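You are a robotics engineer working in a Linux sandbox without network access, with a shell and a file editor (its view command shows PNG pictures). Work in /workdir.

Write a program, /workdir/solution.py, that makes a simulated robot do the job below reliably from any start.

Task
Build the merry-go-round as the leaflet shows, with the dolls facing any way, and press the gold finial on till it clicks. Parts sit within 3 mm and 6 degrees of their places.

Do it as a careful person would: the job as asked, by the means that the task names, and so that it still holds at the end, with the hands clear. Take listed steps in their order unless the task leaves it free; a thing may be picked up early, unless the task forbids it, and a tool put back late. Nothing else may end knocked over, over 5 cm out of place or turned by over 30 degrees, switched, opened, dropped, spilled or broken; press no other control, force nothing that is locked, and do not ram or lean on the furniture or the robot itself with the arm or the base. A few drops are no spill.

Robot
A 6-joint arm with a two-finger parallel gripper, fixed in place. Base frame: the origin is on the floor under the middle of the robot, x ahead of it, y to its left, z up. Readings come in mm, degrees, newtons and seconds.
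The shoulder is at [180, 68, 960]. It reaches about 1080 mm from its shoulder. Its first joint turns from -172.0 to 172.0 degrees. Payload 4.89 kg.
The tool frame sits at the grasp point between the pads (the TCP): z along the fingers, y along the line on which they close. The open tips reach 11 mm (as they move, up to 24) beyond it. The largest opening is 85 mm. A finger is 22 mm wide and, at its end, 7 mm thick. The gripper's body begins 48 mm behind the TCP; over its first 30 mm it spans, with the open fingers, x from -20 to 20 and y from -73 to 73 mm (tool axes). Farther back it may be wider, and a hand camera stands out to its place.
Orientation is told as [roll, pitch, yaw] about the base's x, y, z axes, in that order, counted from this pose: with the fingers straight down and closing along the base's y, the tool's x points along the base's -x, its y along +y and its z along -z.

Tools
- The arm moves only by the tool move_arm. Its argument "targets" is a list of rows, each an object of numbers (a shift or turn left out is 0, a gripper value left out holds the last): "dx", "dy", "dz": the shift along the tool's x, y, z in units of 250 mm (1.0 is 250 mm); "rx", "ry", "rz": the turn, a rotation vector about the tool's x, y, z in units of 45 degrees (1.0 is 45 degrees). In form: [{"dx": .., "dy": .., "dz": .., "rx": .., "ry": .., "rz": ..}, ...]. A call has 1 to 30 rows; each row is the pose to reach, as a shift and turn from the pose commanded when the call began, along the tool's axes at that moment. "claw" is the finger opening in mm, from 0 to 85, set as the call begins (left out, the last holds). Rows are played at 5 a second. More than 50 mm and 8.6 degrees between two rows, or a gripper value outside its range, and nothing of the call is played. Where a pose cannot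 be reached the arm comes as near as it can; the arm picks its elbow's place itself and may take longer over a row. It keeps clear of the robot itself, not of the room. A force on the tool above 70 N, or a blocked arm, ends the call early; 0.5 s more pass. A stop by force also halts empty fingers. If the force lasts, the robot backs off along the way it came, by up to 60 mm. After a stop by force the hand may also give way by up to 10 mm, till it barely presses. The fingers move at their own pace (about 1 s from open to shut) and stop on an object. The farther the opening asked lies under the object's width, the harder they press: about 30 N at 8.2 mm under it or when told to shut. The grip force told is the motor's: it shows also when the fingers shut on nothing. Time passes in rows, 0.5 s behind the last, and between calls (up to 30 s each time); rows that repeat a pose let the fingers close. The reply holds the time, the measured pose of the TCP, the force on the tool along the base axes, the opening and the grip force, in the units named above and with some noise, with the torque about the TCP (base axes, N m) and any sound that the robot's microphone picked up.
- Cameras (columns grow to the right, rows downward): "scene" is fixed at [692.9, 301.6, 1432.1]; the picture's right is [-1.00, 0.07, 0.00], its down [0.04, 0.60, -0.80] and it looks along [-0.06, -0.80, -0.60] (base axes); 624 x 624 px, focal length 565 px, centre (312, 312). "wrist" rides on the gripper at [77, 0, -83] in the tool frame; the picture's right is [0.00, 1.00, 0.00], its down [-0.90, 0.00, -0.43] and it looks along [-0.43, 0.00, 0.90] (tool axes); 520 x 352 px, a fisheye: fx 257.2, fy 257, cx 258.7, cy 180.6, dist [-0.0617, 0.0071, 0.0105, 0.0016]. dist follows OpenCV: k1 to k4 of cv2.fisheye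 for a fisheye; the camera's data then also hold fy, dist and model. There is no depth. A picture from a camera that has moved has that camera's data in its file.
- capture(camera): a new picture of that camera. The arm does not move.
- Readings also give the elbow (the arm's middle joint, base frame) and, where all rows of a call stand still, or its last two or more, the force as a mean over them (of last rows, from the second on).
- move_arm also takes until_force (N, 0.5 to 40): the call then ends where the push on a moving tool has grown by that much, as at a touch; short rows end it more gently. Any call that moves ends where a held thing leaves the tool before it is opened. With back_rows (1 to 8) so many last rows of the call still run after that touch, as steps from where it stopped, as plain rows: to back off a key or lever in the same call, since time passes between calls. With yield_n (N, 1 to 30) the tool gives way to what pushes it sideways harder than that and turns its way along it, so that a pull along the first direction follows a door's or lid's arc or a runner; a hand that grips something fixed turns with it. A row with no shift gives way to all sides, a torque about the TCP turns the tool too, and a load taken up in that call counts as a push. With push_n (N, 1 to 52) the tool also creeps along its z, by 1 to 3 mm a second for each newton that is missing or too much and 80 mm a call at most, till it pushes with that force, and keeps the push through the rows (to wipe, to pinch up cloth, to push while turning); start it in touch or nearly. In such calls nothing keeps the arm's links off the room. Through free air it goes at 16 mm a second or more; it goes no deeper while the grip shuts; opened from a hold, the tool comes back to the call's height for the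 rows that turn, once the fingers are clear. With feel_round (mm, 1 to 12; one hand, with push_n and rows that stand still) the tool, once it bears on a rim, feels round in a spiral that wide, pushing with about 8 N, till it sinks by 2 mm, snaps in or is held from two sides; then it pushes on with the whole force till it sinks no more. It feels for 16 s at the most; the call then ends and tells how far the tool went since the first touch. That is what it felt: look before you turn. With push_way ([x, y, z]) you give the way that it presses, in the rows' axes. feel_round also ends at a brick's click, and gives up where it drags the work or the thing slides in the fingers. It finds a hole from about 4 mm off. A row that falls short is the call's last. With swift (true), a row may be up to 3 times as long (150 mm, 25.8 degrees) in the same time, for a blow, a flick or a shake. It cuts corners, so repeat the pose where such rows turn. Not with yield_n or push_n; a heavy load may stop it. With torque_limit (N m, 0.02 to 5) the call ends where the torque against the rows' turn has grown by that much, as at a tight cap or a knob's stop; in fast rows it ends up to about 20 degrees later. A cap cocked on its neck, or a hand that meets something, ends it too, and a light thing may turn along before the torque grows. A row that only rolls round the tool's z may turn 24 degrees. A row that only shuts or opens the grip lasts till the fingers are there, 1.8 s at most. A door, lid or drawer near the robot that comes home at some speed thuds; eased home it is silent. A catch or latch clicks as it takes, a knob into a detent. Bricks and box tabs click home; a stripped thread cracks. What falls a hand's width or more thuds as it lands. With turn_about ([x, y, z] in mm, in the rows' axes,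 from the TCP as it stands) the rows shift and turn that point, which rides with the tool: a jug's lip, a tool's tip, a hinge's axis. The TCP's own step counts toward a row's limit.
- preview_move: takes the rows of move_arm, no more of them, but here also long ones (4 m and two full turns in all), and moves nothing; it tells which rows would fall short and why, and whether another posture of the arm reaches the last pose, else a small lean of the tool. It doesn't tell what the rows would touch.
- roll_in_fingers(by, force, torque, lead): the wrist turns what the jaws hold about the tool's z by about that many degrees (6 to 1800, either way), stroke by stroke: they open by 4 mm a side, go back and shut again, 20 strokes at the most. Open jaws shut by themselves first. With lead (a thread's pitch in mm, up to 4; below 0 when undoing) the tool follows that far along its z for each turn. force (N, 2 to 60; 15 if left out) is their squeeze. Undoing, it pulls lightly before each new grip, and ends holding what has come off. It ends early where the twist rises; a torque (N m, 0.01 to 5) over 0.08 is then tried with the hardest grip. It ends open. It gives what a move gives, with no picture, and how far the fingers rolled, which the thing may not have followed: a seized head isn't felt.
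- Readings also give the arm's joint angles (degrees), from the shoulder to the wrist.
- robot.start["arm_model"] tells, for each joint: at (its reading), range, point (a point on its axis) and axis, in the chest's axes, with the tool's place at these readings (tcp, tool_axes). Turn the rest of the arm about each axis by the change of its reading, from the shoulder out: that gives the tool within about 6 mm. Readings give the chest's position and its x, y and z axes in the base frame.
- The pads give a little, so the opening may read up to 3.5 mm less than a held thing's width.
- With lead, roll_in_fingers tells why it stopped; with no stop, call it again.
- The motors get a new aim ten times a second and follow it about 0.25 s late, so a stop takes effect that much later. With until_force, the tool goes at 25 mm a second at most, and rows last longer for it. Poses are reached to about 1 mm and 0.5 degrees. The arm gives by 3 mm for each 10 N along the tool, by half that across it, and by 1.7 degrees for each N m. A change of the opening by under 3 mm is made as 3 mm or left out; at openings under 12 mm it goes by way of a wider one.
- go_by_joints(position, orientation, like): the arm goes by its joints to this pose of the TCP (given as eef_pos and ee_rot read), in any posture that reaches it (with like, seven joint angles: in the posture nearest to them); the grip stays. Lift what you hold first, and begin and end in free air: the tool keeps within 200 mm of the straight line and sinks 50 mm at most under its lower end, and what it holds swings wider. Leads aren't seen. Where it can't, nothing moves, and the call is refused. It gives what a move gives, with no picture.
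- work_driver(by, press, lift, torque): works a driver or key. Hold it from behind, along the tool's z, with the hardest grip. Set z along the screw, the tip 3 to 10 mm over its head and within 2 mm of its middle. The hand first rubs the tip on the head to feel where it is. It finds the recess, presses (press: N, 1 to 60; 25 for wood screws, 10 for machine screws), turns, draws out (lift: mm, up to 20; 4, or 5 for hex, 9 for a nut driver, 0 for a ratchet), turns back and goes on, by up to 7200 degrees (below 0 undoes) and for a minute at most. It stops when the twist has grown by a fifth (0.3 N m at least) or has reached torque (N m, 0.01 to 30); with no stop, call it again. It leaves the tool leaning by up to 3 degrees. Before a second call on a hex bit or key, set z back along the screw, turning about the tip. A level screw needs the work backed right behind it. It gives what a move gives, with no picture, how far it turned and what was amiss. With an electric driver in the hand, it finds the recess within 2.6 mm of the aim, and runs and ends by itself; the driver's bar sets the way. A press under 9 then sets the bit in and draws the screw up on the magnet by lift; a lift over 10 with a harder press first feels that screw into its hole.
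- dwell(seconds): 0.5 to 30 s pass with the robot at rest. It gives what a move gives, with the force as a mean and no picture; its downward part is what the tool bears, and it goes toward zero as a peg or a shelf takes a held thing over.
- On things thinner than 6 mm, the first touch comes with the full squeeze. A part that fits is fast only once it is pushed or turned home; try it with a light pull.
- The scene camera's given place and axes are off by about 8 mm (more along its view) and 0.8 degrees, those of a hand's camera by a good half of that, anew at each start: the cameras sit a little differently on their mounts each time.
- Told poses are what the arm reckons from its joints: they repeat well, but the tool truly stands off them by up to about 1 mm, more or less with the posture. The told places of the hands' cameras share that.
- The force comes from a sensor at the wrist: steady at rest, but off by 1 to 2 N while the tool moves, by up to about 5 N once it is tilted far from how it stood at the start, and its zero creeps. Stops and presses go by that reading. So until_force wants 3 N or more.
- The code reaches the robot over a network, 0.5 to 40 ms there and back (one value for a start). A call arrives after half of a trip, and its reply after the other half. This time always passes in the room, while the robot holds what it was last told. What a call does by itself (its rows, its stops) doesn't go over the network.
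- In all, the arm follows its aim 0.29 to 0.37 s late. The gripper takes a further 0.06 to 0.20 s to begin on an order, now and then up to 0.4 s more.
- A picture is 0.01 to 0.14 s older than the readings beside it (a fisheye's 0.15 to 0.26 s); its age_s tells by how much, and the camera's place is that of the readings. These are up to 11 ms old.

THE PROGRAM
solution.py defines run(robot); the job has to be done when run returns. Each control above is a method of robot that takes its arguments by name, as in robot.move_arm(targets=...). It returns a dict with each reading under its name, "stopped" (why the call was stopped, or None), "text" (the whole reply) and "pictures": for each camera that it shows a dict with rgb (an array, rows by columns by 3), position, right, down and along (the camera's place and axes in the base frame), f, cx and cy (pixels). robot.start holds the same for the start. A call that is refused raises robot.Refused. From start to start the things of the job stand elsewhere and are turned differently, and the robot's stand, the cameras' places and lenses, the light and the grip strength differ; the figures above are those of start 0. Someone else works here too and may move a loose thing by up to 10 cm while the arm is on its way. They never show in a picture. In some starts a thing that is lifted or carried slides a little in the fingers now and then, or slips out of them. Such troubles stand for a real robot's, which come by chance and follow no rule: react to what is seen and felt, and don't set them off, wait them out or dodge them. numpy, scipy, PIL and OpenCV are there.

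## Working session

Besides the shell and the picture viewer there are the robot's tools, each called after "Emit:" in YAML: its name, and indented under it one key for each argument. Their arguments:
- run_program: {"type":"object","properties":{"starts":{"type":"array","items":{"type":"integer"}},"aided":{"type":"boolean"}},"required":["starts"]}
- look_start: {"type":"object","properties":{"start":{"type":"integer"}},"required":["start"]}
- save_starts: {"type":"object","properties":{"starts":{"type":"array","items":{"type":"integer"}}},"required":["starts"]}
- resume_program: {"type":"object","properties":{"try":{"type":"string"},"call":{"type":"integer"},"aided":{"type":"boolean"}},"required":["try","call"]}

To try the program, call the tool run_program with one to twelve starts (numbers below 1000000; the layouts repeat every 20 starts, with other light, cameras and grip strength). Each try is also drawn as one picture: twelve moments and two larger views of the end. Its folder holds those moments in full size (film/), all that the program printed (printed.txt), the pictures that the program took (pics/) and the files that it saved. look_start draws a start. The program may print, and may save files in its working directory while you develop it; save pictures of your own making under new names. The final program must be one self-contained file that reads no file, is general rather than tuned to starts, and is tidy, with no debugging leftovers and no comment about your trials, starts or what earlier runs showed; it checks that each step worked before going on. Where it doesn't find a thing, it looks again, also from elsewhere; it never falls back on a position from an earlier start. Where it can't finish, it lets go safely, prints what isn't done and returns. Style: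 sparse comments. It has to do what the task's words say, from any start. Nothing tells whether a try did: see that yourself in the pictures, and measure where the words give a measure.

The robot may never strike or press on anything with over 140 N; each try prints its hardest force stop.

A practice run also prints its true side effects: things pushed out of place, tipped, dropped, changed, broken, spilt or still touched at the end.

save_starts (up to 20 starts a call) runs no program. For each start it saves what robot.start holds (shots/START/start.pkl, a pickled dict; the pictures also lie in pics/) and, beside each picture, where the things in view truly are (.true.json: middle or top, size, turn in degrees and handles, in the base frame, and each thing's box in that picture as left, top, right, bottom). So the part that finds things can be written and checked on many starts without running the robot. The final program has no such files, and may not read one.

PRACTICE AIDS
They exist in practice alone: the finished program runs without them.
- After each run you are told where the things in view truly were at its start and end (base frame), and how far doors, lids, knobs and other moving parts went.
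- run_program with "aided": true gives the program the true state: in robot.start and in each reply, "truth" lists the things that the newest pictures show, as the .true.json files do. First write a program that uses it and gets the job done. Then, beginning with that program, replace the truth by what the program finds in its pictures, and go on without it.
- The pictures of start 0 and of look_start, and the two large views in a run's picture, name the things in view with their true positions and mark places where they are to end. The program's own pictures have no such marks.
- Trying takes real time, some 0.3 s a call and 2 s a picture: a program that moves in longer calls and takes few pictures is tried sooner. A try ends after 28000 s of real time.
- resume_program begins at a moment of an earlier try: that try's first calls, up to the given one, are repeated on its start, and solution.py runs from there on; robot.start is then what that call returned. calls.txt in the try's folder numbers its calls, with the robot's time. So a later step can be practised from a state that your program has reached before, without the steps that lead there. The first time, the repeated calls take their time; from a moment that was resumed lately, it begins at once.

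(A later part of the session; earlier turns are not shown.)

```bash
cd /workdir && ls && ls src runs && wc -l src/*.py x2.py rec.py && cat x2.py
```

```text
build.py
cal.pkl
core0.py
dev.py
dims.py
dry.py
mont.py
pics
py
rec.py
replay.py
runs
shots
solution.py
src
start0
t_find.py
t_plan.py
trace.txt
v
vis0.py
x1.py
x2.py
runs:
002_start14
003_start0
004_start0
004_start1
004_start2
004_start3
004_start4
004_start6
005_start0
005_start1
005_start11
005_start12
005_start14
005_start16
005_start18
005_start3
005_start4
005_start8
006_start0
007_start0
008_start0

src:
a_base.py
b_view.py
c_hand.py
d_board.py
e_parts.py
f_room.py
g_find.py
h_arm.py
i_grip.py
j_cell.py
   71 src/a_base.py
  121 src/b_view.py
   39 src/c_hand.py
  117 src/d_board.py
  275 src/e_parts.py
   76 src/f_room.py
  154 src/g_find.py
  150 src/h_arm.py
  121 src/i_grip.py
  113 src/j_cell.py
  104 x2.py
   36 rec.py
 1377 total
def brief(p, b):
    return f"{p.kind} {p.stance} p{p.p.round(1)} tilt{angle_between(p.axis, UP):.1f} yaw{bearing(p.R[:,0]):.1f} s{p.score:.2f}"

def fit_held(cell, view, held, spread=(1.5, 0.15, 0.7), tilt=1.0):
    p, R = view.tool
    likely = held.carried(p, R)
    frame = np.array([np.cross(R[:, 1], likely.axis), R[:, 1], likely.axis]).T
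    return refine(likely, [view], around(likely, spread, (0.3, tilt, 5), frame), (6, 4, 3, 2, 2)).within(p, R)

def hb(h):
    return f"foot{h.p.round(2)} lean{np.degrees(np.arctan2(h.axis[0], -h.axis[2])):.1f} ay{np.degrees(h.axis[1]):.1f} s{h.score:.2f}"

def take(cell, kind, goal):
    arm = cell.arm
    part = [p for p in cell.loose if p.kind == kind][0]
    plan = lambda: plan_grip(arm.chain, part, goal, HOLDS[kind].leans, cell.posts(), cell.posts(part, [goal]), cell.ground())
    grip = plan()
    for _ in range(2):
        rise = max(posts_of(part)[:, 3].max() + 30 - (grip.pick[0][2] - 24), 30)
        cell.travel((grip.pick[0] + UP * rise, grip.pick[1]), claw=85)
        view = cell.look()
        new = fit_loose(part, showing(cell.views, part.middle), cell.ground(), cell.loose + cell.built)
        one = fit_loose(part, [view], cell.ground(), cell.loose + cell.built)
        say("old", brief(part, 0), "\nnew", brief(new, 0), "\none", brief(one, 0))
        cell.loose[cell.loose.index(part)] = part = new
        was, grip = grip, plan()
        if angle_between(was.pick[1][:, 1], grip.pick[1][:, 1]) < 25: break
    cell.travel((grip.pick[0] + UP * (rise - 12), grip.pick[1]), claw=grip.opening); say('lean', np.degrees(np.arctan2(grip.place[1][2,0], -grip.place[1][2,2])))
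    st = arm.play(arm.line(*grip.pick, step=5) + [grip.pick], until_force=8)
    arm.set_claw(2 * HOLDS[kind].radius - 9)
    cell.loose.remove(part)
    cell.held = replace(grip.held, sunk=0)
    say("planned", hb(grip.held), "err", arm.pose[0] - grip.pick[0])
    h = fit_held(cell, cell.look(), cell.held); say("gripped", hb(h))
    arm.shift(UP * 30, step=8)
    return grip

def insert(cell, grip, goal, entry, bottom, local=None, off=(0, 0)):
    arm = cell.arm
    hover = (grip.place[0] + UP * (entry + 14 - goal.p[2]), grip.place[1])
    cell.travel(hover)
    view = cell.look()
    say("picture pose - reading", view.tool[0] - arm.pose[0])
    h = fit_held(cell, view, cell.held); say("hover", hb(h), "| loose", hb(fit_held(cell, view, cell.held, (5, .15, 5), 6)))
    cell.held = h
    if local is not None:
        deck = cell.built[2]
        deck = cell.built[2] = refine(deck, [view], around(deck, (1, 1, .7), (.4, .4, 4)), others=cell.built + [h.carried(*view.tool)])
        say(brief(deck, 0))
        goal = replace(goal, p=np.r_[deck.world(local + UP * DECK_TOP)[:2], goal.p[2]])
    radial = unit((goal.p - cell.built[0].p) * [1, 1, 0]) if local is not None else heading(0)
    aim = goal.p + off[0] * radial + off[1] * np.cross(UP, radial)
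    R = swing(hover[1] @ h.axis, UP) @ hover[1]
    at = lambda z: (np.r_[aim[:2], z] - R @ h.p, R)
    arm.play(arm.line(*at(entry + 9))); arm.play(arm.line(*at(entry + 4), step=3) + [at(entry + 4)])
    foot = lambda: h.carried(*arm.pose).p
    bias = (foot() - aim) * [1, 1, 0]; say("bias", bias, "off", off)
    st = arm.play(arm.line(at(max(entry - 14, bottom))[0] - bias, R, step=1.5), until_force=4)
    say("foot", foot() - goal.p, "height", foot()[2] - cell.board.z, "below entry", entry - foot()[2])
    if goal.kind == "finial": return goal
    if st and foot()[2] > entry - 2.5:
        arm.play([arm.aim] * 3, push_n=8, feel_round=3, push_way=(R.T @ -UP).tolist())
        say("felt", foot() - goal.p, "height", foot()[2] - cell.board.z)
    elif not st and bottom < entry - 14:
        st = arm.play(arm.line(at(bottom)[0] - bias, R, step=5), until_force=5)
        say("foot", foot() - goal.p, "height", foot()[2] - cell.board.z)
    seated = h.carried(*arm.pose)
    arm.set_claw(2 * HOLDS[goal.kind].radius + 7)
    cell.held = None
    arm.shift(UP * (cell.board.z + 225 - arm.aim[0][2]) if entry > cell.board.z + 150 else 60 * UP, step=15)
    return replace(goal, p=np.r_[goal.p[:2], seated.p[2]])

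def run(robot):
    cell = Cell(robot); arm = cell.arm
    cell.survey(); b = cell.board
    plinth = cell.built[0]
    tip = plinth.at(AXLE_TOP)
    vs = []
    for yaw, lean in ((-45, 0), (45, 54), (-135, 54)):
        cell.travel((tip + UP * 40, attitude(yaw, lean)), claw=85); vs.append(cell.look())
    plinth = cell.built[0] = refine(plinth, vs, around(plinth, (5, 5, 1), (.3, .3, 1))); say(brief(plinth, b), plinth.at(AXLE_TOP))
    def on_axle(kind, z, off=(0, 0)):
        goal = Part(kind, np.r_[plinth.at(AXLE_TOP)[:2], b.z + z], rot(UP * b.yaw) if len(cell.built) < 3 else rot(UP * bearing(cell.built[2].R[:, 0])))
        say("=====", kind, robot.n)
        cell.built.append(insert(cell, take(cell, kind, goal), goal, b.z + AXLE_TOP, goal.p[2] - 8, off=off))
    on_axle("ring", 18); on_axle("deck", 26); on_axle("column", 58)
    for kind, r, a, z, entry, lower, off in (("red tub", 56, 0, 10, 16, 4, (0, 0)), ("red tub", 56, 180, 10, 16, 4, (0, 1.5)), ("blue tub", 56, 90, 10, 16, 4, (1.5, 0)), ("blue tub", 56, 270, 10, 16, 4, (0, 0)),
            ("yellow doll", 56, 0, 21, 32, 0, (0, 0)), ("yellow doll", 56, 180, 21, 32, 0, (0, 1.5)), ("green doll", 56, 90, 21, 32, 0, (0, 0)), ("green doll", 56, 270, 21, 32, 0, (0, 0)),
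            ("pole", 76, 45, 4, 16, 6, (0, 0)), ("pole", 76, 135, 4, 16, 6, (0, 1.5)), ("pole", 76, 225, 4, 16, 6, (1.5, 0)), ("pole", 76, 315, 4, 16, 6, (0, 0))):
        deck = cell.built[2]; local = r * heading(a)
        goal = Part(kind, deck.world(local + UP * z), np.eye(3))
        say("=====", kind, robot.n)
        placed = insert(cell, take(cell, kind, goal), goal, deck.p[2] + entry, goal.p[2] - lower, local, off)
        cell.built.append(replace(placed, p=placed.p - UP * 11) if "doll" in kind else placed)
    on_axle("canopy", 115); on_axle("collar", 165, (2.0, 0))
    cell.travel((tip + UP * 40, attitude(-45, -50)), claw=85); cell.look()
    on_axle("finial", 176)
    say("finial touch", robot.n)
    cell.look()
    for f in (8, 14, 20, 28):
        arm.shift(-UP * 10, step=1.0, until_force=f); say("height", cell.held.carried(*arm.pose).p[2] - b.z)
    say("held", hb(fit_held(cell, cell.look(), cell.held, (5, .15, 5), 6)))
    arm.set_claw(36); cell.held = None
    arm.shift(UP * 50); cell.look()
```

Emit:
run_program:
  starts: [0]
  aided: true

```text
start 0: the program ran to its end; ended at 106 s after 46 calls; force stops 0; side effects: none; picture: runs/009_start0/film.png
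truly, at the start (base frame, mm): bearing ring middle [490.0, -858.0, 752.0], turned 162.0 degrees; round deck middle [841.0, -354.0, 764.0], turned -135.0 degrees; striped centre column middle [273.0, -746.0, 768.0], turned -176.0 degrees; red tub middle [691.0, -210.0, 759.0], turned 145.0 degrees; yellow peg doll middle [389.0, -621.0, 776.0], turned -158.0 degrees; canopy pole middle [902.0, -195.0, 790.0], turned -135.0 degrees; blue tub middle [774.0, -188.0, 759.0], turned -135.0 degrees; green peg doll middle [471.0, -495.0, 776.0], turned -152.0 degrees; canopy pole middle [933.0, -226.0, 790.0], turned -135.0 degrees; red tub middle [742.0, -267.0, 759.0], turned 126.0 degrees; yellow peg doll middle [458.0, -567.0, 776.0], turned -150.0 degrees; canopy pole middle [965.0, -258.0, 790.0], turned -135.0 degrees; blue tub middle [527.0, -433.0, 759.0], turned -92.0 degrees; green peg doll middle [417.0, -771.0, 776.0], turned -27.0 degrees; canopy pole middle [997.0, -290.0, 790.0], turned -135.0 degrees; striped canopy middle [513.0, -682.0, 773.0], turned -135.0 degrees
truly, at the end (base frame, mm): bearing ring middle [672.0, -509.0, 770.0], turned -163.0 degrees; round deck middle [841.0, -354.0, 764.0], turned -135.0 degrees; striped centre column middle [273.0, -746.0, 768.0], turned -176.0 degrees; red tub middle [691.0, -210.0, 759.0], turned 145.0 degrees; yellow peg doll middle [389.0, -621.0, 776.0], turned -158.0 degrees; canopy pole middle [902.0, -195.0, 790.0], turned -135.0 degrees; blue tub middle [774.0, -188.0, 759.0], turned -135.0 degrees; green peg doll middle [471.0, -495.0, 776.0], turned -152.0 degrees; canopy pole middle [933.0, -226.0, 790.0], turned -135.0 degrees; red tub middle [742.0, -267.0, 759.0], turned 126.0 degrees;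 yellow peg doll middle [458.0, -567.0, 776.0], turned -150.0 degrees; canopy pole middle [965.0, -258.0, 790.0], turned -135.0 degrees; blue tub middle [527.0, -433.0, 759.0], turned -92.0 degrees; green peg doll middle [417.0, -771.0, 776.0], turned -27.0 degrees; canopy pole middle [997.0, -290.0, 790.0], turned -135.0 degrees; striped canopy middle [512.0, -682.0, 773.0], turned -135.0 degrees
^^
  File "solution.py", line 1325, in run
    on_axle("ring", 18); on_axle("deck", 26); on_axle("column", 58)
                         ~~~~~~~^^^^^^^^^^^^
  File "solution.py", line 1324, in on_axle
    cell.built.append(insert(cell, take(cell, kind, goal), goal, b.z + AXLE_TOP, goal.p[2] - 8, off=off))
                                   ~~~~^^^^^^^^^^^^^^^^^^
  File "solution.py", line 1258, in take
    rise = max(posts_of(part)[:, 3].max() + 30 - (grip.pick[0][2] - 24), 30)
                                                  ^^^^^^^^^
AttributeError: 'NoneType' object has no attribute 'pick'
```

```bash
cd /workdir && cut -c1-260 runs/009_start0/trace.txt | tail -50; cat src/a_base.py src/b_view.py src/c_hand.py
```

```text
  #26 t72.4 n29 {'claw': 85} [670.6, -510.2, 966.6] [0.2, 54.0, -134.6] F [-0.5, -1.2, -0.2] g 85.1 0.1    
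  #27 capture
plinth upright p[ 670.8 -509.7  748.5] tilt0.2 yaw0.0 s0.87 [ 670.47 -509.34  926.51]
===== ring 27
  #28 t80.2 n30 {'claw': 85} [494.7, -847.9, 809.6] [-0.8, 54.3, 54.7] F [1.7, 2.2, -1.0] g 85.1 0.0    
  #29 t81.0 n1 {'claw': 85} [494.8, -847.9, 809.4] [-0.9, 54.3, 54.6] F [1.6, 1.7, -1.0] g 85.1 0.0  MF[1.85, 1.92, -1.02]  
  #30 capture
old ring upright p[ 488.2 -857.6  747.7] tilt0.4 yaw0.0 s0.76 
new ring upright p[ 489.5 -857.9  747.2] tilt0.4 yaw-0.0 s0.76 
one ring upright p[ 489.9 -857.6  748.1] tilt0.0 yaw0.0 s0.89
  #31 t83.1 n2 {'claw': 58} [497.3, -848.2, 797.2] [-0.1, 54.6, 53.7] F [1.6, 1.5, -1.2] g 58.5 0.0    
lean 54.0
  #32 t85.2 n7 {'until_force': 8} [497.0, -848.9, 771.4] [-0.2, 54.6, 53.7] F [1.5, 1.6, -1.0] g 58.5 0.0    
  #33 t87.3 n1 {'claw': 31.0} [497.0, -848.8, 771.4] [-0.2, 54.6, 53.7] F [1.5, 1.7, -1.0] g 38.8 23.2  MF[1.65, 1.75, -0.92]  
  #34 t88.1 n1  [497.0, -848.8, 771.4] [-0.2, 54.6, 53.7] F [1.7, 1.8, -0.7] g 38.8 23.5  MF[1.63, 1.75, -0.95]  
planned foot[-13.14   0.    23.42] lean54.0 ay0.0 s0.76 err [ 0.83 -0.06 -0.13]
  #35 capture
gripped foot[-12.63  -0.3   25.16] lean54.0 ay0.0 s0.77
  #36 t89.7 n4  [496.8, -848.7, 800.8] [-0.2, 54.5, 53.7] F [1.5, 1.9, -1.1] g 38.8 23.7    
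  #37 t90.9 n2  [497.0, -848.9, 854.8] [-0.1, 54.5, 53.8] F [1.4, 1.8, -1.6] g 38.8 23.4    
  #38 t93.9 n11  [671.5, -497.7, 964.6] [-0.1, 54.2, 84.8] F [3.0, 1.2, -1.8] g 38.8 23.2    
  #39 capture
picture pose - reading [-0.28  1.25 -0.13]
hover foot[-12.21  -0.42  24.19] lean54.2 ay0.0 s0.58 | loose foot[-11.65  -0.42  23.42] lean57.9 ay0.1 s0.59
  #40 t94.9 n1  [671.4, -496.5, 959.0] [0.0, 54.2, 84.8] F [3.1, 0.7, -1.7] g 38.8 23.6    
  #41 t96.1 n3  [671.5, -496.6, 953.8] [-0.1, 54.2, 84.8] F [3.4, 1.1, -1.4] g 38.8 23.6    
bias [0.36 0.27 0.  ] off (0, 0)
  #42 t99.4 n13 {'until_force': 4} [671.3, -496.9, 937.0] [-0.2, 54.3, 84.6] F [4.1, 0.1, 0.7] g 38.8 23.7    
foot [  0.15  -0.07 146.63] height 164.63 below entry 13.37
  #43 t101.9 n30 {'until_force': 5} [671.5, -497.2, 897.4] [-0.1, 54.2, 84.7] F [4.5, 0.4, -2.6] g 38.8 23.0 stopped in row 10: TOUCH   
foot [  0.34  -0.33 107.01] height 125.01
  #44 t103.0 n1 {'claw': 47.0} [671.5, -497.2, 897.4] [-0.2, 54.2, 84.7] F [3.1, 0.8, -2.2] g 47.9 0.1  MF[3.31, 0.82, -2.17] ['heard: thud'] 
  #45 t103.8 n1  [671.5, -497.2, 897.4] [-0.2, 54.2, 84.7] F [2.9, 1.1, -2.1] g 47.9 0.1  MF[3.06, 0.92, -2.14]  
  #46 t105.7 n6  [671.4, -497.4, 973.2] [-0.1, 54.2, 84.7] F [3.3, 1.3, -2.1] g 47.9 0.2    
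===== deck 46
Traceback (most recent call last):
  File "solution.py", line 1377, in run
    try: _run(r)
         ~~~~^^^
  File "solution.py", line 1325, in run
    on_axle("ring", 18); on_axle("deck", 26); on_axle("column", 58)
                         ~~~~~~~^^^^^^^^^^^^
  File "solution.py", line 1324, in on_axle
    cell.built.append(insert(cell, take(cell, kind, goal), goal, b.z + AXLE_TOP, goal.p[2] - 8, off=off))
                                   ~~~~^^^^^^^^^^^^^^^^^^
  File "solution.py", line 1258, in take
    rise = max(posts_of(part)[:, 3].max() + 30 - (grip.pick[0][2] - 24), 30)
                                                  ^^^^^^^^^
AttributeError: 'NoneType' object has no attribute 'pick'

"""Builds the toy merry-go-round of the leaflet and presses its finial on."""
from dataclasses import dataclass, field, replace
from functools import lru_cache

import cv2
import numpy as np
from scipy import ndimage as ndi
from scipy.optimize import least_squares, minimize
from scipy.spatial.transform import Rotation

UP = np.array([0.0, 0.0, 1.0])
DOWNWARD = np.diag([-1.0, 1.0, -1.0])


class Trouble(Exception):
    """A step did not work; it may be tried again."""


class Stuck(Exception):
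    """The job cannot go on."""


def unit(v):
    return v / (np.linalg.norm(v, axis=-1, keepdims=True) + 1e-12)


def rot(vector):
    return Rotation.from_rotvec(vector, degrees=True).as_matrix()


def turn_of(matrix):
    return Rotation.from_matrix(matrix).as_rotvec(degrees=True)


def heading(angle):
    return np.array([np.cos(np.radians(angle)), np.sin(np.radians(angle)), 0.0])


def bearing(v):
    return np.degrees(np.arctan2(v[1], v[0]))


def wrap(angle, period=360.0):
    return (angle + period / 2) % period - period / 2


def apart(a, b):
    return float(np.hypot(a[0] - b[0], a[1] - b[1]))


def angle_between(a, b):
    return float(np.degrees(np.arccos(np.clip(unit(a) @ unit(b), -1, 1))))


def swing(a, b):
    """The shortest rotation that takes direction a to b."""
    axis = np.cross(a, b)
    if np.linalg.norm(axis) < 1e-9:
        axis = np.cross(a, [0.6, 0.8, 0.1])
    return rot(unit(axis) * angle_between(a, b))


def attitude(yaw, lean=0.0):
    """Tool axes; a positive lean brings the hand camera over the fingertips."""
    return rot(UP * yaw) @ rot([0, lean, 0]) @ DOWNWARD


def ramp(x, low, high):
    return np.clip((x - low) / (high - low), 0, 1)


# ---------------------------------------------------------------- pictures

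def greenness(r, g, b):
    return np.log(g) - 0.55 * np.log(r) - 0.45 * np.log(b)


def pale(r, g, b):
    return ramp(r, 1.15, 1.45) * ramp(-greenness(r, g, b), -0.14, -0.08)


COLOURS = {
    "table": lambda r, g, b: ramp(greenness(r, g, b), 0.04, 0.11) * ramp(-np.abs(np.log(r / b)), -0.6, -0.4) * ramp(g / r, 0.9, 1.0),
    "grey": lambda r, g, b: ramp(-np.abs(greenness(r, g, b)), -0.1, -0.06) * ramp(-np.abs(np.log(r / b) + 0.05), -0.5, -0.35) * ramp(g, 0.3, 0.4),
    "teal": lambda r, g, b: ramp((np.minimum(g, b) - r) / g, 0.15, 0.35) * ramp(g / b, 0.72, 0.85),
    "red": lambda r, g, b: ramp((r - np.maximum(g, b)) / r, 0.18, 0.42) * ramp((b - g) / r, -0.22, -0.12) * ramp((g - b) / r, -0.2, -0.1),
    "blue": lambda r, g, b: np.interp((b - np.maximum(r, g)) / b, (0.12, 0.28, 0.55), (0, 0.55, 1.25)),
    "green": lambda r, g, b: ramp((g - np.maximum(r, b)) / g, 0.17, 0.33),
    "yellow": lambda r, g, b: ramp((r - b) / r, 0.4, 0.62) * ramp((g - b) / r, 0.16, 0.3),
    "warm": lambda r, g, b: ramp((r - b) / r, 0.16, 0.34) * ramp(r / g, 0.95, 1.08),
    "striped": lambda r, g, b: 0.6 * COLOURS["warm"](r, g, b) + 0.6 * ramp((r - b) / r, 0.4, 0.62) * ramp((g - b) / r, 0.05, 0.16),
    "paper": pale,
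    "white": lambda r, g, b: pale(r, g, b) * ramp(b / r, 0.7, 0.85),
    "wood": lambda r, g, b: np.maximum(pale(r, g, b) * ramp(-b / r, -0.98, -0.9), ramp((r - b) / r, 0.1, 0.24) * ramp(r / g, 0.96, 1.04)) * ramp(g / r, 0.55, 0.68),
    "canopy": lambda r, g, b: np.maximum(COLOURS["red"](r, g, b), np.maximum(pale(r, g, b), COLOURS["wood"](r, g, b))),
    "light": lambda r, g, b: 1.8 * np.log((r + g + b) / 3),
    "plain": lambda r, g, b: -4 * np.hypot(np.log(r / b) - 0.03, 2.5 * greenness(r, g, b)),
    "chalk": lambda r, g, b: ramp(r, 0.6, 0.9) * ramp(-np.abs(greenness(r, g, b)), -0.13, -0.08) * ramp(b / r, 0.6, 0.74),
    "pink": lambda r, g, b: ramp((r - g) / r, 0.15, 0.25) * ramp((b - g) / r, 0.03, 0.09),
}


class View:
    """One picture with its camera."""

    def __init__(self, picture, mount=np.zeros(6), tool=None, gap=85.0):
        self.rgb = np.asarray(picture["rgb"])[..., :3].astype(np.float32)
        self.told_p = np.array(picture["position"], float)
        self.told_R = Rotation.from_matrix(np.array([picture[k] for k in ("right", "down", "along")]).T).as_matrix()
        self.f = np.array([picture["f"], picture.get("fy", picture["f"])])
        self.c = np.array([picture["cx"], picture["cy"]])
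        self.k = picture.get("dist")
        self.tool, self.gap = tool, gap
        self.open = np.ones(self.rgb.shape[:2], np.float32)
        self.grey, self.maps = np.full(3, 110.0, np.float32), {}
        self.remount(mount)
        if self.k is not None:
            rows, columns = np.indices(self.open.shape)
            self.open[np.hypot(columns - self.c[0], rows - self.c[1]) > 0.96 * self.f[0]] = 0
        if tool is not None:
            for low, high in hand_boxes(gap, fingers_only=True):
                self.blank(box_corners(low - 1.5, high + 1.5) @ tool[1].T + tool[0])

    def remount(self, mount):
        self.p = self.told_p + self.told_R @ mount[:3]
        self.R = self.told_R @ rot(mount[3:])

    def _radial(self, t):
        s = t * t
        return 1 + s * (self.k[0] + s * (self.k[1] + s * (self.k[2] + s * self.k[3])))

    def project(self, points):
        q = (points - self.p) @ self.R
        if self.k is None:
            return q[..., :2] / np.maximum(q[..., 2:], 1.0) * self.f + self.c
        r = np.hypot(q[..., 0], q[..., 1]) + 1e-9
        t = np.minimum(np.arctan2(r, q[..., 2]), 1.5)
        return q[..., :2] * (t * self._radial(t) / r)[..., None] * self.f + self.c

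    def ray(self, uv):
        a = (np.asarray(uv, float) - self.c) / self.f
        if self.k is None:
            return unit(np.concatenate([a, np.ones_like(a[..., :1])], -1)) @ self.R.T
        r = t = np.linalg.norm(a, axis=-1, keepdims=True) + 1e-9
        for _ in range(8):
            t = r / self._radial(t)
        return np.concatenate([a / r * np.sin(t), np.cos(t)], -1) @ self.R.T

    def on_level(self, uv, z):
        d = self.ray(uv)
        return self.p + d * ((z - self.p[2]) / np.minimum(d[..., 2:], -0.02))

    @staticmethod
    def sample(image, uv, how=cv2.INTER_LINEAR):
        flat = np.asarray(uv, np.float32).reshape(-1, 2)
        rows = np.pad(flat, ((0, -len(flat) % 256 or 256), (0, 0))).reshape(-1, 256, 2)
        out = cv2.remap(image, rows, None, how).reshape((-1,) + image.shape[2:])
        return out[:len(flat)].reshape(np.shape(uv)[:-1] + image.shape[2:])

    def shows(self, uv):
        return self.sample(self.open, uv) > 0.99

    def balance(self, board, fallback):
        """Takes the board's grey as the measure of the light's colour and strength."""
        u, v = np.meshgrid(np.linspace(-410, 410, 83), np.linspace(-150, 150, 31))
        points = board.world(np.stack([u, v, 0 * u], -1).reshape(-1, 3))
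        pixels = np.round(self.project(points) / 3) * 3
        pixels = np.unique(pixels[self.shows(pixels)], axis=0)
        rgb = self.sample(self.rgb, pixels) + 1
        logs = np.log(rgb / fallback * fallback.mean())
        plain = (np.abs(logs[:, 1] - 0.55 * logs[:, 0] - 0.45 * logs[:, 2]) < 0.08) & (np.abs(logs[:, 0] - logs[:, 2]) < 0.4)
        rgb = rgb[plain & (rgb.mean(1) > 35) & (rgb.mean(1) < 175)]
        self.grey, self.maps = np.median(rgb, axis=0) if len(rgb) > 40 else fallback, {}

    def colour(self, name):
        if name not in self.maps:
            if "rgb" not in self.maps:
                tint = self.grey / self.grey.mean() / np.float32([0.95, 1.0, 1.05])
                self.maps["rgb"] = (cv2.GaussianBlur(self.rgb, (0, 0), 0.7) / tint + 4) / (self.grey.mean() + 4)
            self.maps[name] = np.float32(COLOURS[name](*np.moveaxis(self.maps["rgb"], -1, 0)))
        return self.maps[name]

    def blank(self, edges):
        """Leaves out the part of the picture that a convex body covers."""
        steps = np.linspace(0, 1, 7)[:, None, None, None]
        points = (edges[:, None] * steps + edges[None] * (1 - steps)).reshape(-1, 3)
        points = points[(points - self.p) @ self.R[:, 2] > 5]
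        if len(points) > 2:
            hull = cv2.convexHull(self.project(points).clip(-4000, 4000).astype(np.float32))
            cv2.fillConvexPoly(self.open, np.round(hull).astype(np.int32), 0)


# ---------------------------------------------------------------- the hand's shape

CAMERA_AT = np.array([77.0, 0.0, -83.0])


def tip_reach(gap):
    """How far the fingertips stand beyond the TCP at an opening."""
    return 11.0 + 0.93 * (np.sqrt(57.15 ** 2 - (gap / 2 - 4.9) ** 2) - 43.0)


def hand_boxes(gap, fingers_only=False, tip=None):
    tip, half = tip or tip_reach(gap), gap / 2
    boxes = []
    for low, high in (((-11, half, tip - 24), (11, half + 7.5, tip)),
                      ((-11, half, tip - 38), (11, half + 13, tip - 24)),
                      ((-15, half + 4, tip - 52), (15, half + 30, tip - 34)),
                      ((-19.5, half / 2 + 4, -62), (19.5, half / 2 + 52, tip - 48)),
                      ((-19.5, 0, -100), (19.5, half / 3 + 59, -58))):
        boxes += [(low, high), ((low[0], -high[1], low[2]), (high[0], -low[1], high[2]))]
    boxes.append(((-20, -38, -85), (20, 38, -48)))
    if not fingers_only:
        boxes += [((-53, -17, -118), (-30, 17, -83)), ((64, -13, -112), (94, 13, -80)), ((35, -7, -130), (70, 7, -103))]
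    return [(np.array(low, float), np.array(high, float)) for low, high in boxes]


def box_corners(low, high):
    return np.array([[x, y, z] for x in (low[0], high[0]) for y in (low[1], high[1]) for z in (low[2], high[2])])


@lru_cache(maxsize=64)
def hand_points(gap, closing_to):
    """Points on the fingers' ends and on the rest of the hand, in the tool's frame."""
    clouds = []
    for i, (low, high) in enumerate(hand_boxes(gap, tip=tip_reach(closing_to))):
        ticks = [np.linspace(a, b, 2 + int((b - a) / (4.5 if i < 4 else 9))) for a, b in zip(low, high)]
        points = np.stack(np.meshgrid(*ticks), -1).reshape(-1, 3)
        clouds.append(points[(np.isclose(points, low) | np.isclose(points, high)).any(1)])
    barrel = [37.5 * heading(a) - depth * UP for a in range(0, 360, 15) for depth in range(85, 201, 12)]
    return np.vstack(clouds[:4]), np.vstack(clouds[4:] + [barrel])
```

```bash
cd /workdir && cat src/e_parts.py src/f_room.py
```

```text
# ---------------------------------------------------------------- the parts

def ball(radius, height):
    return [(radius * np.sin(a), height - radius * np.cos(a)) for a in np.linspace(0.15, np.pi - 0.15, 11)]


@dataclass
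class Shape:
    """A turned part: convex pieces as (colour, [(radius, height)]), rims as (x, y, height, radius, bright side, facing).

    A pattern that repeats every period degrees has marks: (colour, sign, radius, height, angle, width in degrees).
    """
    pieces: list
    rims: list = field(default_factory=list)
    period: float = 0.0
    marks: tuple = ()
    reversible: bool = False

    def __post_init__(self):
        self.radius = max(r for _, outline in self.pieces for r, _ in outline)
        self.height = max(h for _, outline in self.pieces for _, h in outline)
        turn = np.linspace(0, 2 * np.pi, 96 if self.radius > 30 else 40, endpoint=False)
        self.colour = self.pieces[0][0]
        self.skins = [np.array([(r * np.cos(a), r * np.sin(a), h) for r, h in outline for a in turn]) for _, outline in self.pieces]


def tube(colour, radius, height, bore):
    rims = [(0, 0, height, bore, -1, 1), (0, 0, 0, bore, -1, -1)]
    if colour == "white":
        rims += [(0, 0, height, radius, 1, 1), (0, 0, 0, radius, 1, -1)]
    return Shape([(colour, [(radius, 0), (radius, height)])], rims, reversible=True)


def doll(colour):
    return Shape([(colour, [(11, 0), (11, 25), (7, 37)]), ("warm", ball(9.8, 46.2))])


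DECK_TOP, SEAT_CIRCLE, POLE_CIRCLE = 16.0, 56.0, 76.0
AXLE_TOP, PLINTH_TOP = 178.0, 18.0

SHAPES = {
    "plinth": Shape([("teal", [(70, 0), (70, 11.5), (60, 16), (30, PLINTH_TOP)]),
                     ("warm", [(5, PLINTH_TOP), (5, AXLE_TOP - 8), (3.8, AXLE_TOP)])]),
    "ring": tube("white", 20, 8, 5.5),
    "deck": Shape([("wood", [(89, 0), (89, DECK_TOP)]), (None, [(15, DECK_TOP), (15, 32)])],
                  [(0, 0, DECK_TOP, 89, 1, 1), (0, 0, 32, 5.5, -1, 1)]
                  + [(*(SEAT_CIRCLE * heading(90 * i))[:2], DECK_TOP, 20.6, -1, 1) for i in range(4)]
                  + [(*(POLE_CIRCLE * heading(45 + 90 * i))[:2], DECK_TOP, 5.5, -1, 1) for i in range(4)],
                  90, ("light", -1, POLE_CIRCLE, DECK_TOP, 45, 8)),
    "column": tube("striped", 15, 57, 5.5),
    "red tub": tube("red", 20, 22, 12),
    "blue tub": tube("blue", 20, 22, 12),
    "yellow doll": doll("yellow"),
    "green doll": doll("green"),
    "pole": Shape([("white", [(5, 0), (5, 85)])], reversible=True),
    "canopy": Shape([("canopy", [(94, 0), (94, 11.5), (17, 36.5)]), (None, [(15, 36), (15, 50)])], [(0, 0, 50, 5.5, -1, 1)],
                    60, ("red", 1, 65, 21, 15, 30)),
    "collar": tube("blue", 13.5, 10, 5.5),
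    "finial": Shape([("yellow", [(10, 0), (12.2, 4), (13.3, 10), (13.3, 13), (12, 20), (7.4, 26)]), ("yellow", [(7.4, 26), (1, 35.5)])], [(0, 0, 0, 4.5, -1, -1)]),
}


@dataclass(eq=False)
class Part:
    """A part's pose: p is the middle of its foot, R's third column its axis."""
    kind: str
    p: np.ndarray
    R: np.ndarray
    score: float = 0.0
    stance: str = "upright"
    sunk: float = 0.0

    @property
    def shape(self):
        return SHAPES[self.kind]

    @property
    def axis(self):
        return self.R[:, 2]

    @property
    def middle(self):
        return self.at(self.shape.height / 2)

    def at(self, height):
        return self.p + self.axis * height

    def world(self, local):
        return local @ self.R.T + self.p

    def carried(self, p, R):
        return replace(self, p=R @ self.p + p, R=R @ self.R)

    def within(self, p, R):
        return replace(self, p=R.T @ (self.p - p), R=R.T @ self.R)


def outlines(part, eye):
    """Each piece's outline as seen from a point: (corners in a flat view, corners on the part)."""
    toward = unit(part.middle - eye)
    if part.shape.radius > 30 and np.linalg.norm(part.middle - eye) < 220:
        toward = unit(toward + unit(-part.axis * np.sign((eye - part.p) @ part.axis)))
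    frame = swing(UP, toward)

    def flat(points):
        q = (points - eye) @ frame
        return (q[:, :2] / np.maximum(q[:, 2:], 0.05 * np.linalg.norm(q, axis=1, keepdims=True)) * 1000).astype(np.float32)

    hulls = []
    for skin in part.shape.skins:
        seen = flat(part.world(skin))
        order = cv2.convexHull(seen, returnPoints=False)[:, 0]
        hulls.append((seen[order], skin[order]))
    return flat, hulls


def inside(hull, points, margin=0.0):
    edge = unit(np.roll(hull, -1, 0) - hull)
    offset = points[:, None] - hull
    return (edge[:, 0] * offset[..., 1] - edge[:, 1] * offset[..., 0]).min(1) > -margin


def contour_points(view, part, spacing):
    """The part's visible edges: (colour or None for a rim, points on the part, pixels, outward normals)."""
    flat, hulls = outlines(part, view.p)
    eye = (view.p - part.p) @ part.R
    scale = view.f[0] / np.linalg.norm(part.middle - view.p)
    order = np.argsort([abs(np.clip(eye[2], s[:, 2].min(), s[:, 2].max()) - eye[2]) for s in part.shape.skins])
    found = []

    def add(colour, points, tangents, sign, keep):
        keep &= points[:, 2] >= part.sunk - 0.01
        uv = view.project(part.world(points))
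        t = unit(view.project(part.world(points + 0.2 * tangents)) - uv)
        found.append((colour, points[keep], uv[keep], (sign * t[:, ::-1] * [1, -1])[keep]))

    for x, y, h, r, bright, facing in part.shape.rims:
        if facing * unit(eye - [x, y, h])[2] > 0.4:
            a = np.linspace(0, 2 * np.pi, int(np.clip(2 * np.pi * r * scale / spacing, 12, 80)), endpoint=False)
            points = np.stack([x + r * np.cos(a), y + r * np.sin(a), h + 0 * a], 1)
            keep = np.ones(len(a), bool)
            for (hull, _), skin in zip(hulls, part.shape.skins):
                if facing > 0 and skin[:, 2].min() >= h - 0.1:
                    keep &= ~inside(hull, flat(part.world(points)), 15)
            add(None, points, np.stack([-np.sin(a), np.cos(a), 0 * a], 1), -facing * bright, keep)
    for i, ((colour, _), (hull, corners)) in enumerate(zip(part.shape.pieces, hulls)):
        if colour:
            run = np.r_[0, np.cumsum(np.linalg.norm(np.roll(hull, -1, 0) - hull, axis=1))]
            marks = np.linspace(0, run[-1], int(np.clip(run[-1] * view.f[0] / 1000 / spacing, 16, 90)), endpoint=False)
            k = np.searchsorted(run, marks, side="right") - 1
            step = (np.roll(corners, -1, 0) - corners)[k]
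            points = corners[k] + step * ((marks - run[k]) / np.diff(run)[k])[:, None]
            keep = np.ones(len(k), bool)
            for j, (other, _) in enumerate(hulls):
                behind = list(order).index(j) > list(order).index(i)
                if j != i and not (behind and part.shape.pieces[j][0] == "teal"):
                    keep &= ~inside(other, flat(part.world(points)), 500 / view.f[0])
            add(colour, points, unit(step), 1, keep)
    return [entry for entry in found if len(entry[1])]


def edge_contrast(view, colour, strip):
    """How much more like the part it looks just inside each point of the strips than just outside."""
    def inner_outer(name):
        profile = ndi.uniform_filter1d(view.sample(view.colour(name), strip).mean(1), 3, axis=1)
        return np.roll(profile, 4, 1), np.roll(profile, -4, 1)

    def step(name):
        return np.subtract(*inner_outer(name)).clip(0, 1)

    if colour == "white":
        return np.maximum(step("light"), step("plain")) * inner_outer("chalk")[0]
    return step(colour or "light")


def measure_edges(view, part, reach, others):
    """Looks across each expected edge for the true one."""
    steps = np.arange(-reach - 4, reach + 4.1, 0.5)
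    out = []
    for colour, points, uv, normal in contour_points(view, part, 3.0):
        keep = view.shows(uv + 3 * normal) & view.shows(uv - 3 * normal)
        for other in others:
            flat, hulls = outlines(other, view.p)
            for (hull, corners) in hulls:
                where = part.world(points)
                nearer = np.linalg.norm(other.world(corners.mean(0)) - view.p) < np.linalg.norm(where - view.p, axis=1)
                if other.shape.radius > 30:
                    nearer = where[:, 2] < other.world(corners)[:, 2].max() - 3
                keep &= ~(nearer & inside(hull, flat(where), 2500 / view.f[0]))
        if not keep.any():
            continue
        points, uv, normal = points[keep], uv[keep], normal[keep]
        strip = uv[:, None, None] + normal[:, None, None] * steps[:, None] + (normal[:, ::-1] * [1, -1])[:, None, None] * np.array([-0.8, 0, 0.8])[:, None, None]
        rgb = view.sample(view.rgb, strip, cv2.INTER_CUBIC).mean(1) / view.grey.mean()
        slope = ndi.gaussian_filter1d(rgb, 1.6, axis=1, order=1)
        strength = np.linalg.norm(slope, axis=-1) if colour else -slope.sum(-1) / 1.7
        contrast = edge_contrast(view, colour, strip)
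        peak = (strength >= np.roll(strength, 1, 1)) & (strength > np.roll(strength, -1, 1)) & (np.abs(steps) <= reach)
        merit = np.sqrt(strength.clip(0)) * contrast * peak * (1 - 0.4 * (steps / reach) ** 2)
        rows, i = np.arange(len(uv)), merit[:, 1:-1].argmax(1) + 1
        a, b, c = strength[rows, i - 1], strength[rows, i], strength[rows, i + 1]
        offset = steps[i] + 0.25 * (a - c) / np.minimum(a - 2 * b + c, -1e-9)
        good = (merit[rows, i] > 0) & (contrast[rows, i] > 0.25) & (b > 0.012)
        out.append((points, normal, np.where(good, offset, 0), good * ramp(contrast[rows, i], 0.0, 0.6), np.full(len(uv), bool(colour))))
    return [np.concatenate(column) for column in zip(*out)] if out else None


def refine(part, views, prior, reaches=(8, 6, 4, 3, 2, 2), others=()):
    """Fits a part's pose to its edges. prior(part) gives the likely pose, a frame and the spreads in that frame."""
    others = [other for other in others if other.kind != part.kind or apart(other.p, part.p) > 8]
    swell = 0.0
    for reach in reaches:
        likely, frame, spread = prior(part)
        pivot = part.middle
        tilt = turn_of(part.R @ likely.R.T) if part.shape.period else turn_of(swing(likely.axis, part.axis))
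        stiff = np.zeros((7, 7))
        stiff[:3, :3] = stiff[3:6, 3:6] = frame.T
        stiff[6, 6] = 1
        stiff /= np.r_[spread, 0.4][:, None]
        strain = stiff @ np.r_[pivot - likely.middle, tilt, swell]
        rows, wanted, trust, hits, expected = [], [], [], 0.0, 0.0
        for view in views:
            near = [o for o in others if angle_between(o.middle - view.p, pivot - view.p) < np.degrees(
                (o.shape.height + 2 * o.shape.radius) / 1.5 / np.linalg.norm(o.middle - view.p)
                + (part.shape.height + 2 * part.shape.radius) / 2 / np.linalg.norm(pivot - view.p))]
            edges = measure_edges(view, part, reach, near)
            if edges is None:
                continue
            points, normal, offset, good, outer = edges
            where = part.world(points)
            uv = view.project(where)
            grad = np.stack([((view.project(where + 0.1 * e) - uv) * normal).sum(1) / 0.1 for e in np.eye(3)], 1)
            rows.append(np.c_[grad, np.radians(np.cross(where - pivot, grad)), outer])
            wanted.append(offset - swell * outer)
            trust.append(good * min(1.0, 20 / (good.sum() + 1e-9)) / 0.4 ** 2)
            hits += ((good > 0) * np.exp(-0.5 * (wanted[-1] / 1.0) ** 2)).sum()
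            expected += len(offset)
        if not rows:
            return replace(part, score=0.0)
        J, wanted, trust = np.vstack(rows), np.concatenate(wanted), np.concatenate(trust)
        step = np.zeros(7)
        for width in (reach, reach / 2, reach / 4, reach / 4):
            w = trust / (1 + ((J @ step - wanted) / max(width, 0.6)) ** 2) ** 1.5
            step = np.linalg.solve((J.T * w) @ J + stiff.T @ stiff + 1e-3 * np.eye(7), (J.T * w) @ wanted - stiff.T @ strain)
        if not any(x or y for x, y, *_ in part.shape.rims):
            step[3:6] -= part.axis * (part.axis @ step[3:6])
        turn, swell = rot(step[3:6]), swell + step[6]
        part = replace(part, p=pivot + step[:3] + turn @ (part.p - pivot), R=turn @ part.R, score=hits / (expected + 8))
    return part


def around(likely, shift=(8, 8, 1), turn=(1, 1, 10), frame=np.eye(3)):
    return lambda part: (likely, frame, np.r_[shift, turn])


def read_turn(part, views):
    """Turns a patterned part about its axis to where its marks are."""
    colour, sign, radius, height, angle, width = part.shape.marks
    angles = np.arange(0, 360, 0.5)
    points = part.world(np.array([radius * heading(a) + height * UP for a in angles]))
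    profile, weight = votes(views, colour, points)
    fold = (-1, int(2 * part.shape.period))
    profile = (profile * weight).reshape(fold).sum(0) / (weight.reshape(fold).sum(0) + 1e-9)
    profile = ndi.gaussian_filter1d(sign * profile, 0.8 * width, mode="wrap")
    return replace(part, R=part.R @ rot(UP * wrap(angles[profile.argmax()] - angle, part.shape.period)))


def votes(views, colour, points):
    """The mean of a colour over the views that show the points, and how well they are shown."""
    total, weights = 0.0, 0.0
    for view in views:
        uv = view.project(points)
        weight = view.shows(uv) / (1 + (np.linalg.norm(points - view.p, axis=-1) / 400) ** 4)
        total, weights = total + weight * view.sample(view.colour(colour), uv), weights + weight
    return total / (weights + 1e-6), weights


# ---------------------------------------------------------------- the things round the parts

LEAFLET = np.array([427.0, 306.0])


def leaflet_points(board, x, flat):
    axes = board.axes @ rot(UP * x[2]) @ rot([-x[3], 0, 0])
    return board.world([x[0], x[1], -BOARD_THICK]) + flat[..., :1] * axes[:, 0] + flat[..., 1:] * axes[:, 2]


def find_leaflet(views, board):
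    """The leaflet's place along and behind the board, its turn and its tilt."""
    width, height = LEAFLET
    edge = np.array([(a * width, h, 0, s) for h, s in ((0, -1), (height, 1)) for a in np.linspace(-0.47, 0.47, 24)]
                    + [(s * width / 2, a * height, s, 0) for s in (-1, 1) for a in np.linspace(0.04, 0.96, 18)])

    def misfit(x, margin):
        offsets = np.array([0.3, 0.65, 1.0, -0.3, -0.65, -1.0])[:, None, None] * margin
        points, total = leaflet_points(board, x, edge[:, :2] + offsets * edge[:, 2:]), 0.0
        for view in views:
            uv = view.project(points)
            paper = view.sample(view.colour("paper"), uv)
            total += ((paper[:3] - paper[3:]) * view.shows(uv).all(0)).mean()
        return total

    guesses = [(u, v, yaw, 33) for u in range(-200, 201, 40) for v in range(190, 320, 30) for yaw in range(-24, 25, 12)]
    x = np.array(min(guesses, key=lambda guess: misfit(guess, 35)), float)
    for margin in (24, 10):
        start = x + np.vstack([np.zeros(4), np.diag([4, 4, 1, 1]) * margin / 8])
        x = minimize(misfit, x, (margin,), method="Nelder-Mead", options=dict(initial_simplex=start, xatol=0.5, fatol=1e-3)).x
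    return x, -misfit(x, 10)


def leaflet_posts(board, x):
    flat = np.stack(np.meshgrid(np.linspace(-0.5, 0.5, 22), np.linspace(0.03, 1, 15)), -1).reshape(-1, 2) * LEAFLET
    points = leaflet_points(board, x - [0, 0, 0, 3], flat)
    back = leaflet_points(board, x + [0, 0, 0, 12], flat[-22:])
    back[:, 2] = points[-1, 2]
    return np.array([(px, py, 15.0, pz) for px, py, pz in np.vstack([points, back])])


def cloth_posts(views, board):
    u, v = np.meshgrid(np.arange(-760.0, 761, 20), np.arange(-300.0, 421, 20))
    points = board.world(np.stack([u, v, 0 * u + 15], -1))
    pink, weight = votes(views, "pink", points)
    patch = ndi.binary_opening((pink > 0.4) & (weight > 0.2) & (board.inset(points) < 0), np.ones((2, 2)))
    depth = ndi.distance_transform_edt(patch)[patch]
    return np.c_[points[patch][:, :2], np.full(len(depth), 22.0), board.z + np.minimum(35 + 30 * depth, 100)]


def posts_of(part):
    """Upright cylinders (x, y, radius, top) that cover a part."""
    posts = []
    tilt = np.hypot(*part.axis[:2])
    for _, outline in part.shape.pieces:
        radii, heights = np.array(outline, float).T
        levels = np.linspace(heights[0], heights[-1], 2 + int(np.ptp(radii) / 6 + np.ptp(heights) * tilt / 6))
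        for low, high in zip(levels, levels[1:]):
            radius = np.interp(np.linspace(low, high, 4), heights, radii).max()
            top = max(part.at(low)[2], part.at(high)[2]) + radius * tilt
            posts.append((*part.at((low + high) / 2)[:2], np.hypot(radius, tilt * (high - low) / 2), top))
    return np.array(posts)


def rack_posts(poles):
    """The bar that a row of poles stands in."""
    feet = np.array([pole.p for pole in poles])
    middle = feet.mean(0)
    along = np.linalg.svd(feet - middle)[2][0]
    half = np.abs((feet - middle) @ along).max() + 12
    return np.array([(*(middle + s * along)[:2], 18.0, middle[2] + RACK_HEIGHT) for s in np.linspace(-half, half, 13)])


RACK_HEIGHT = 18.0
```

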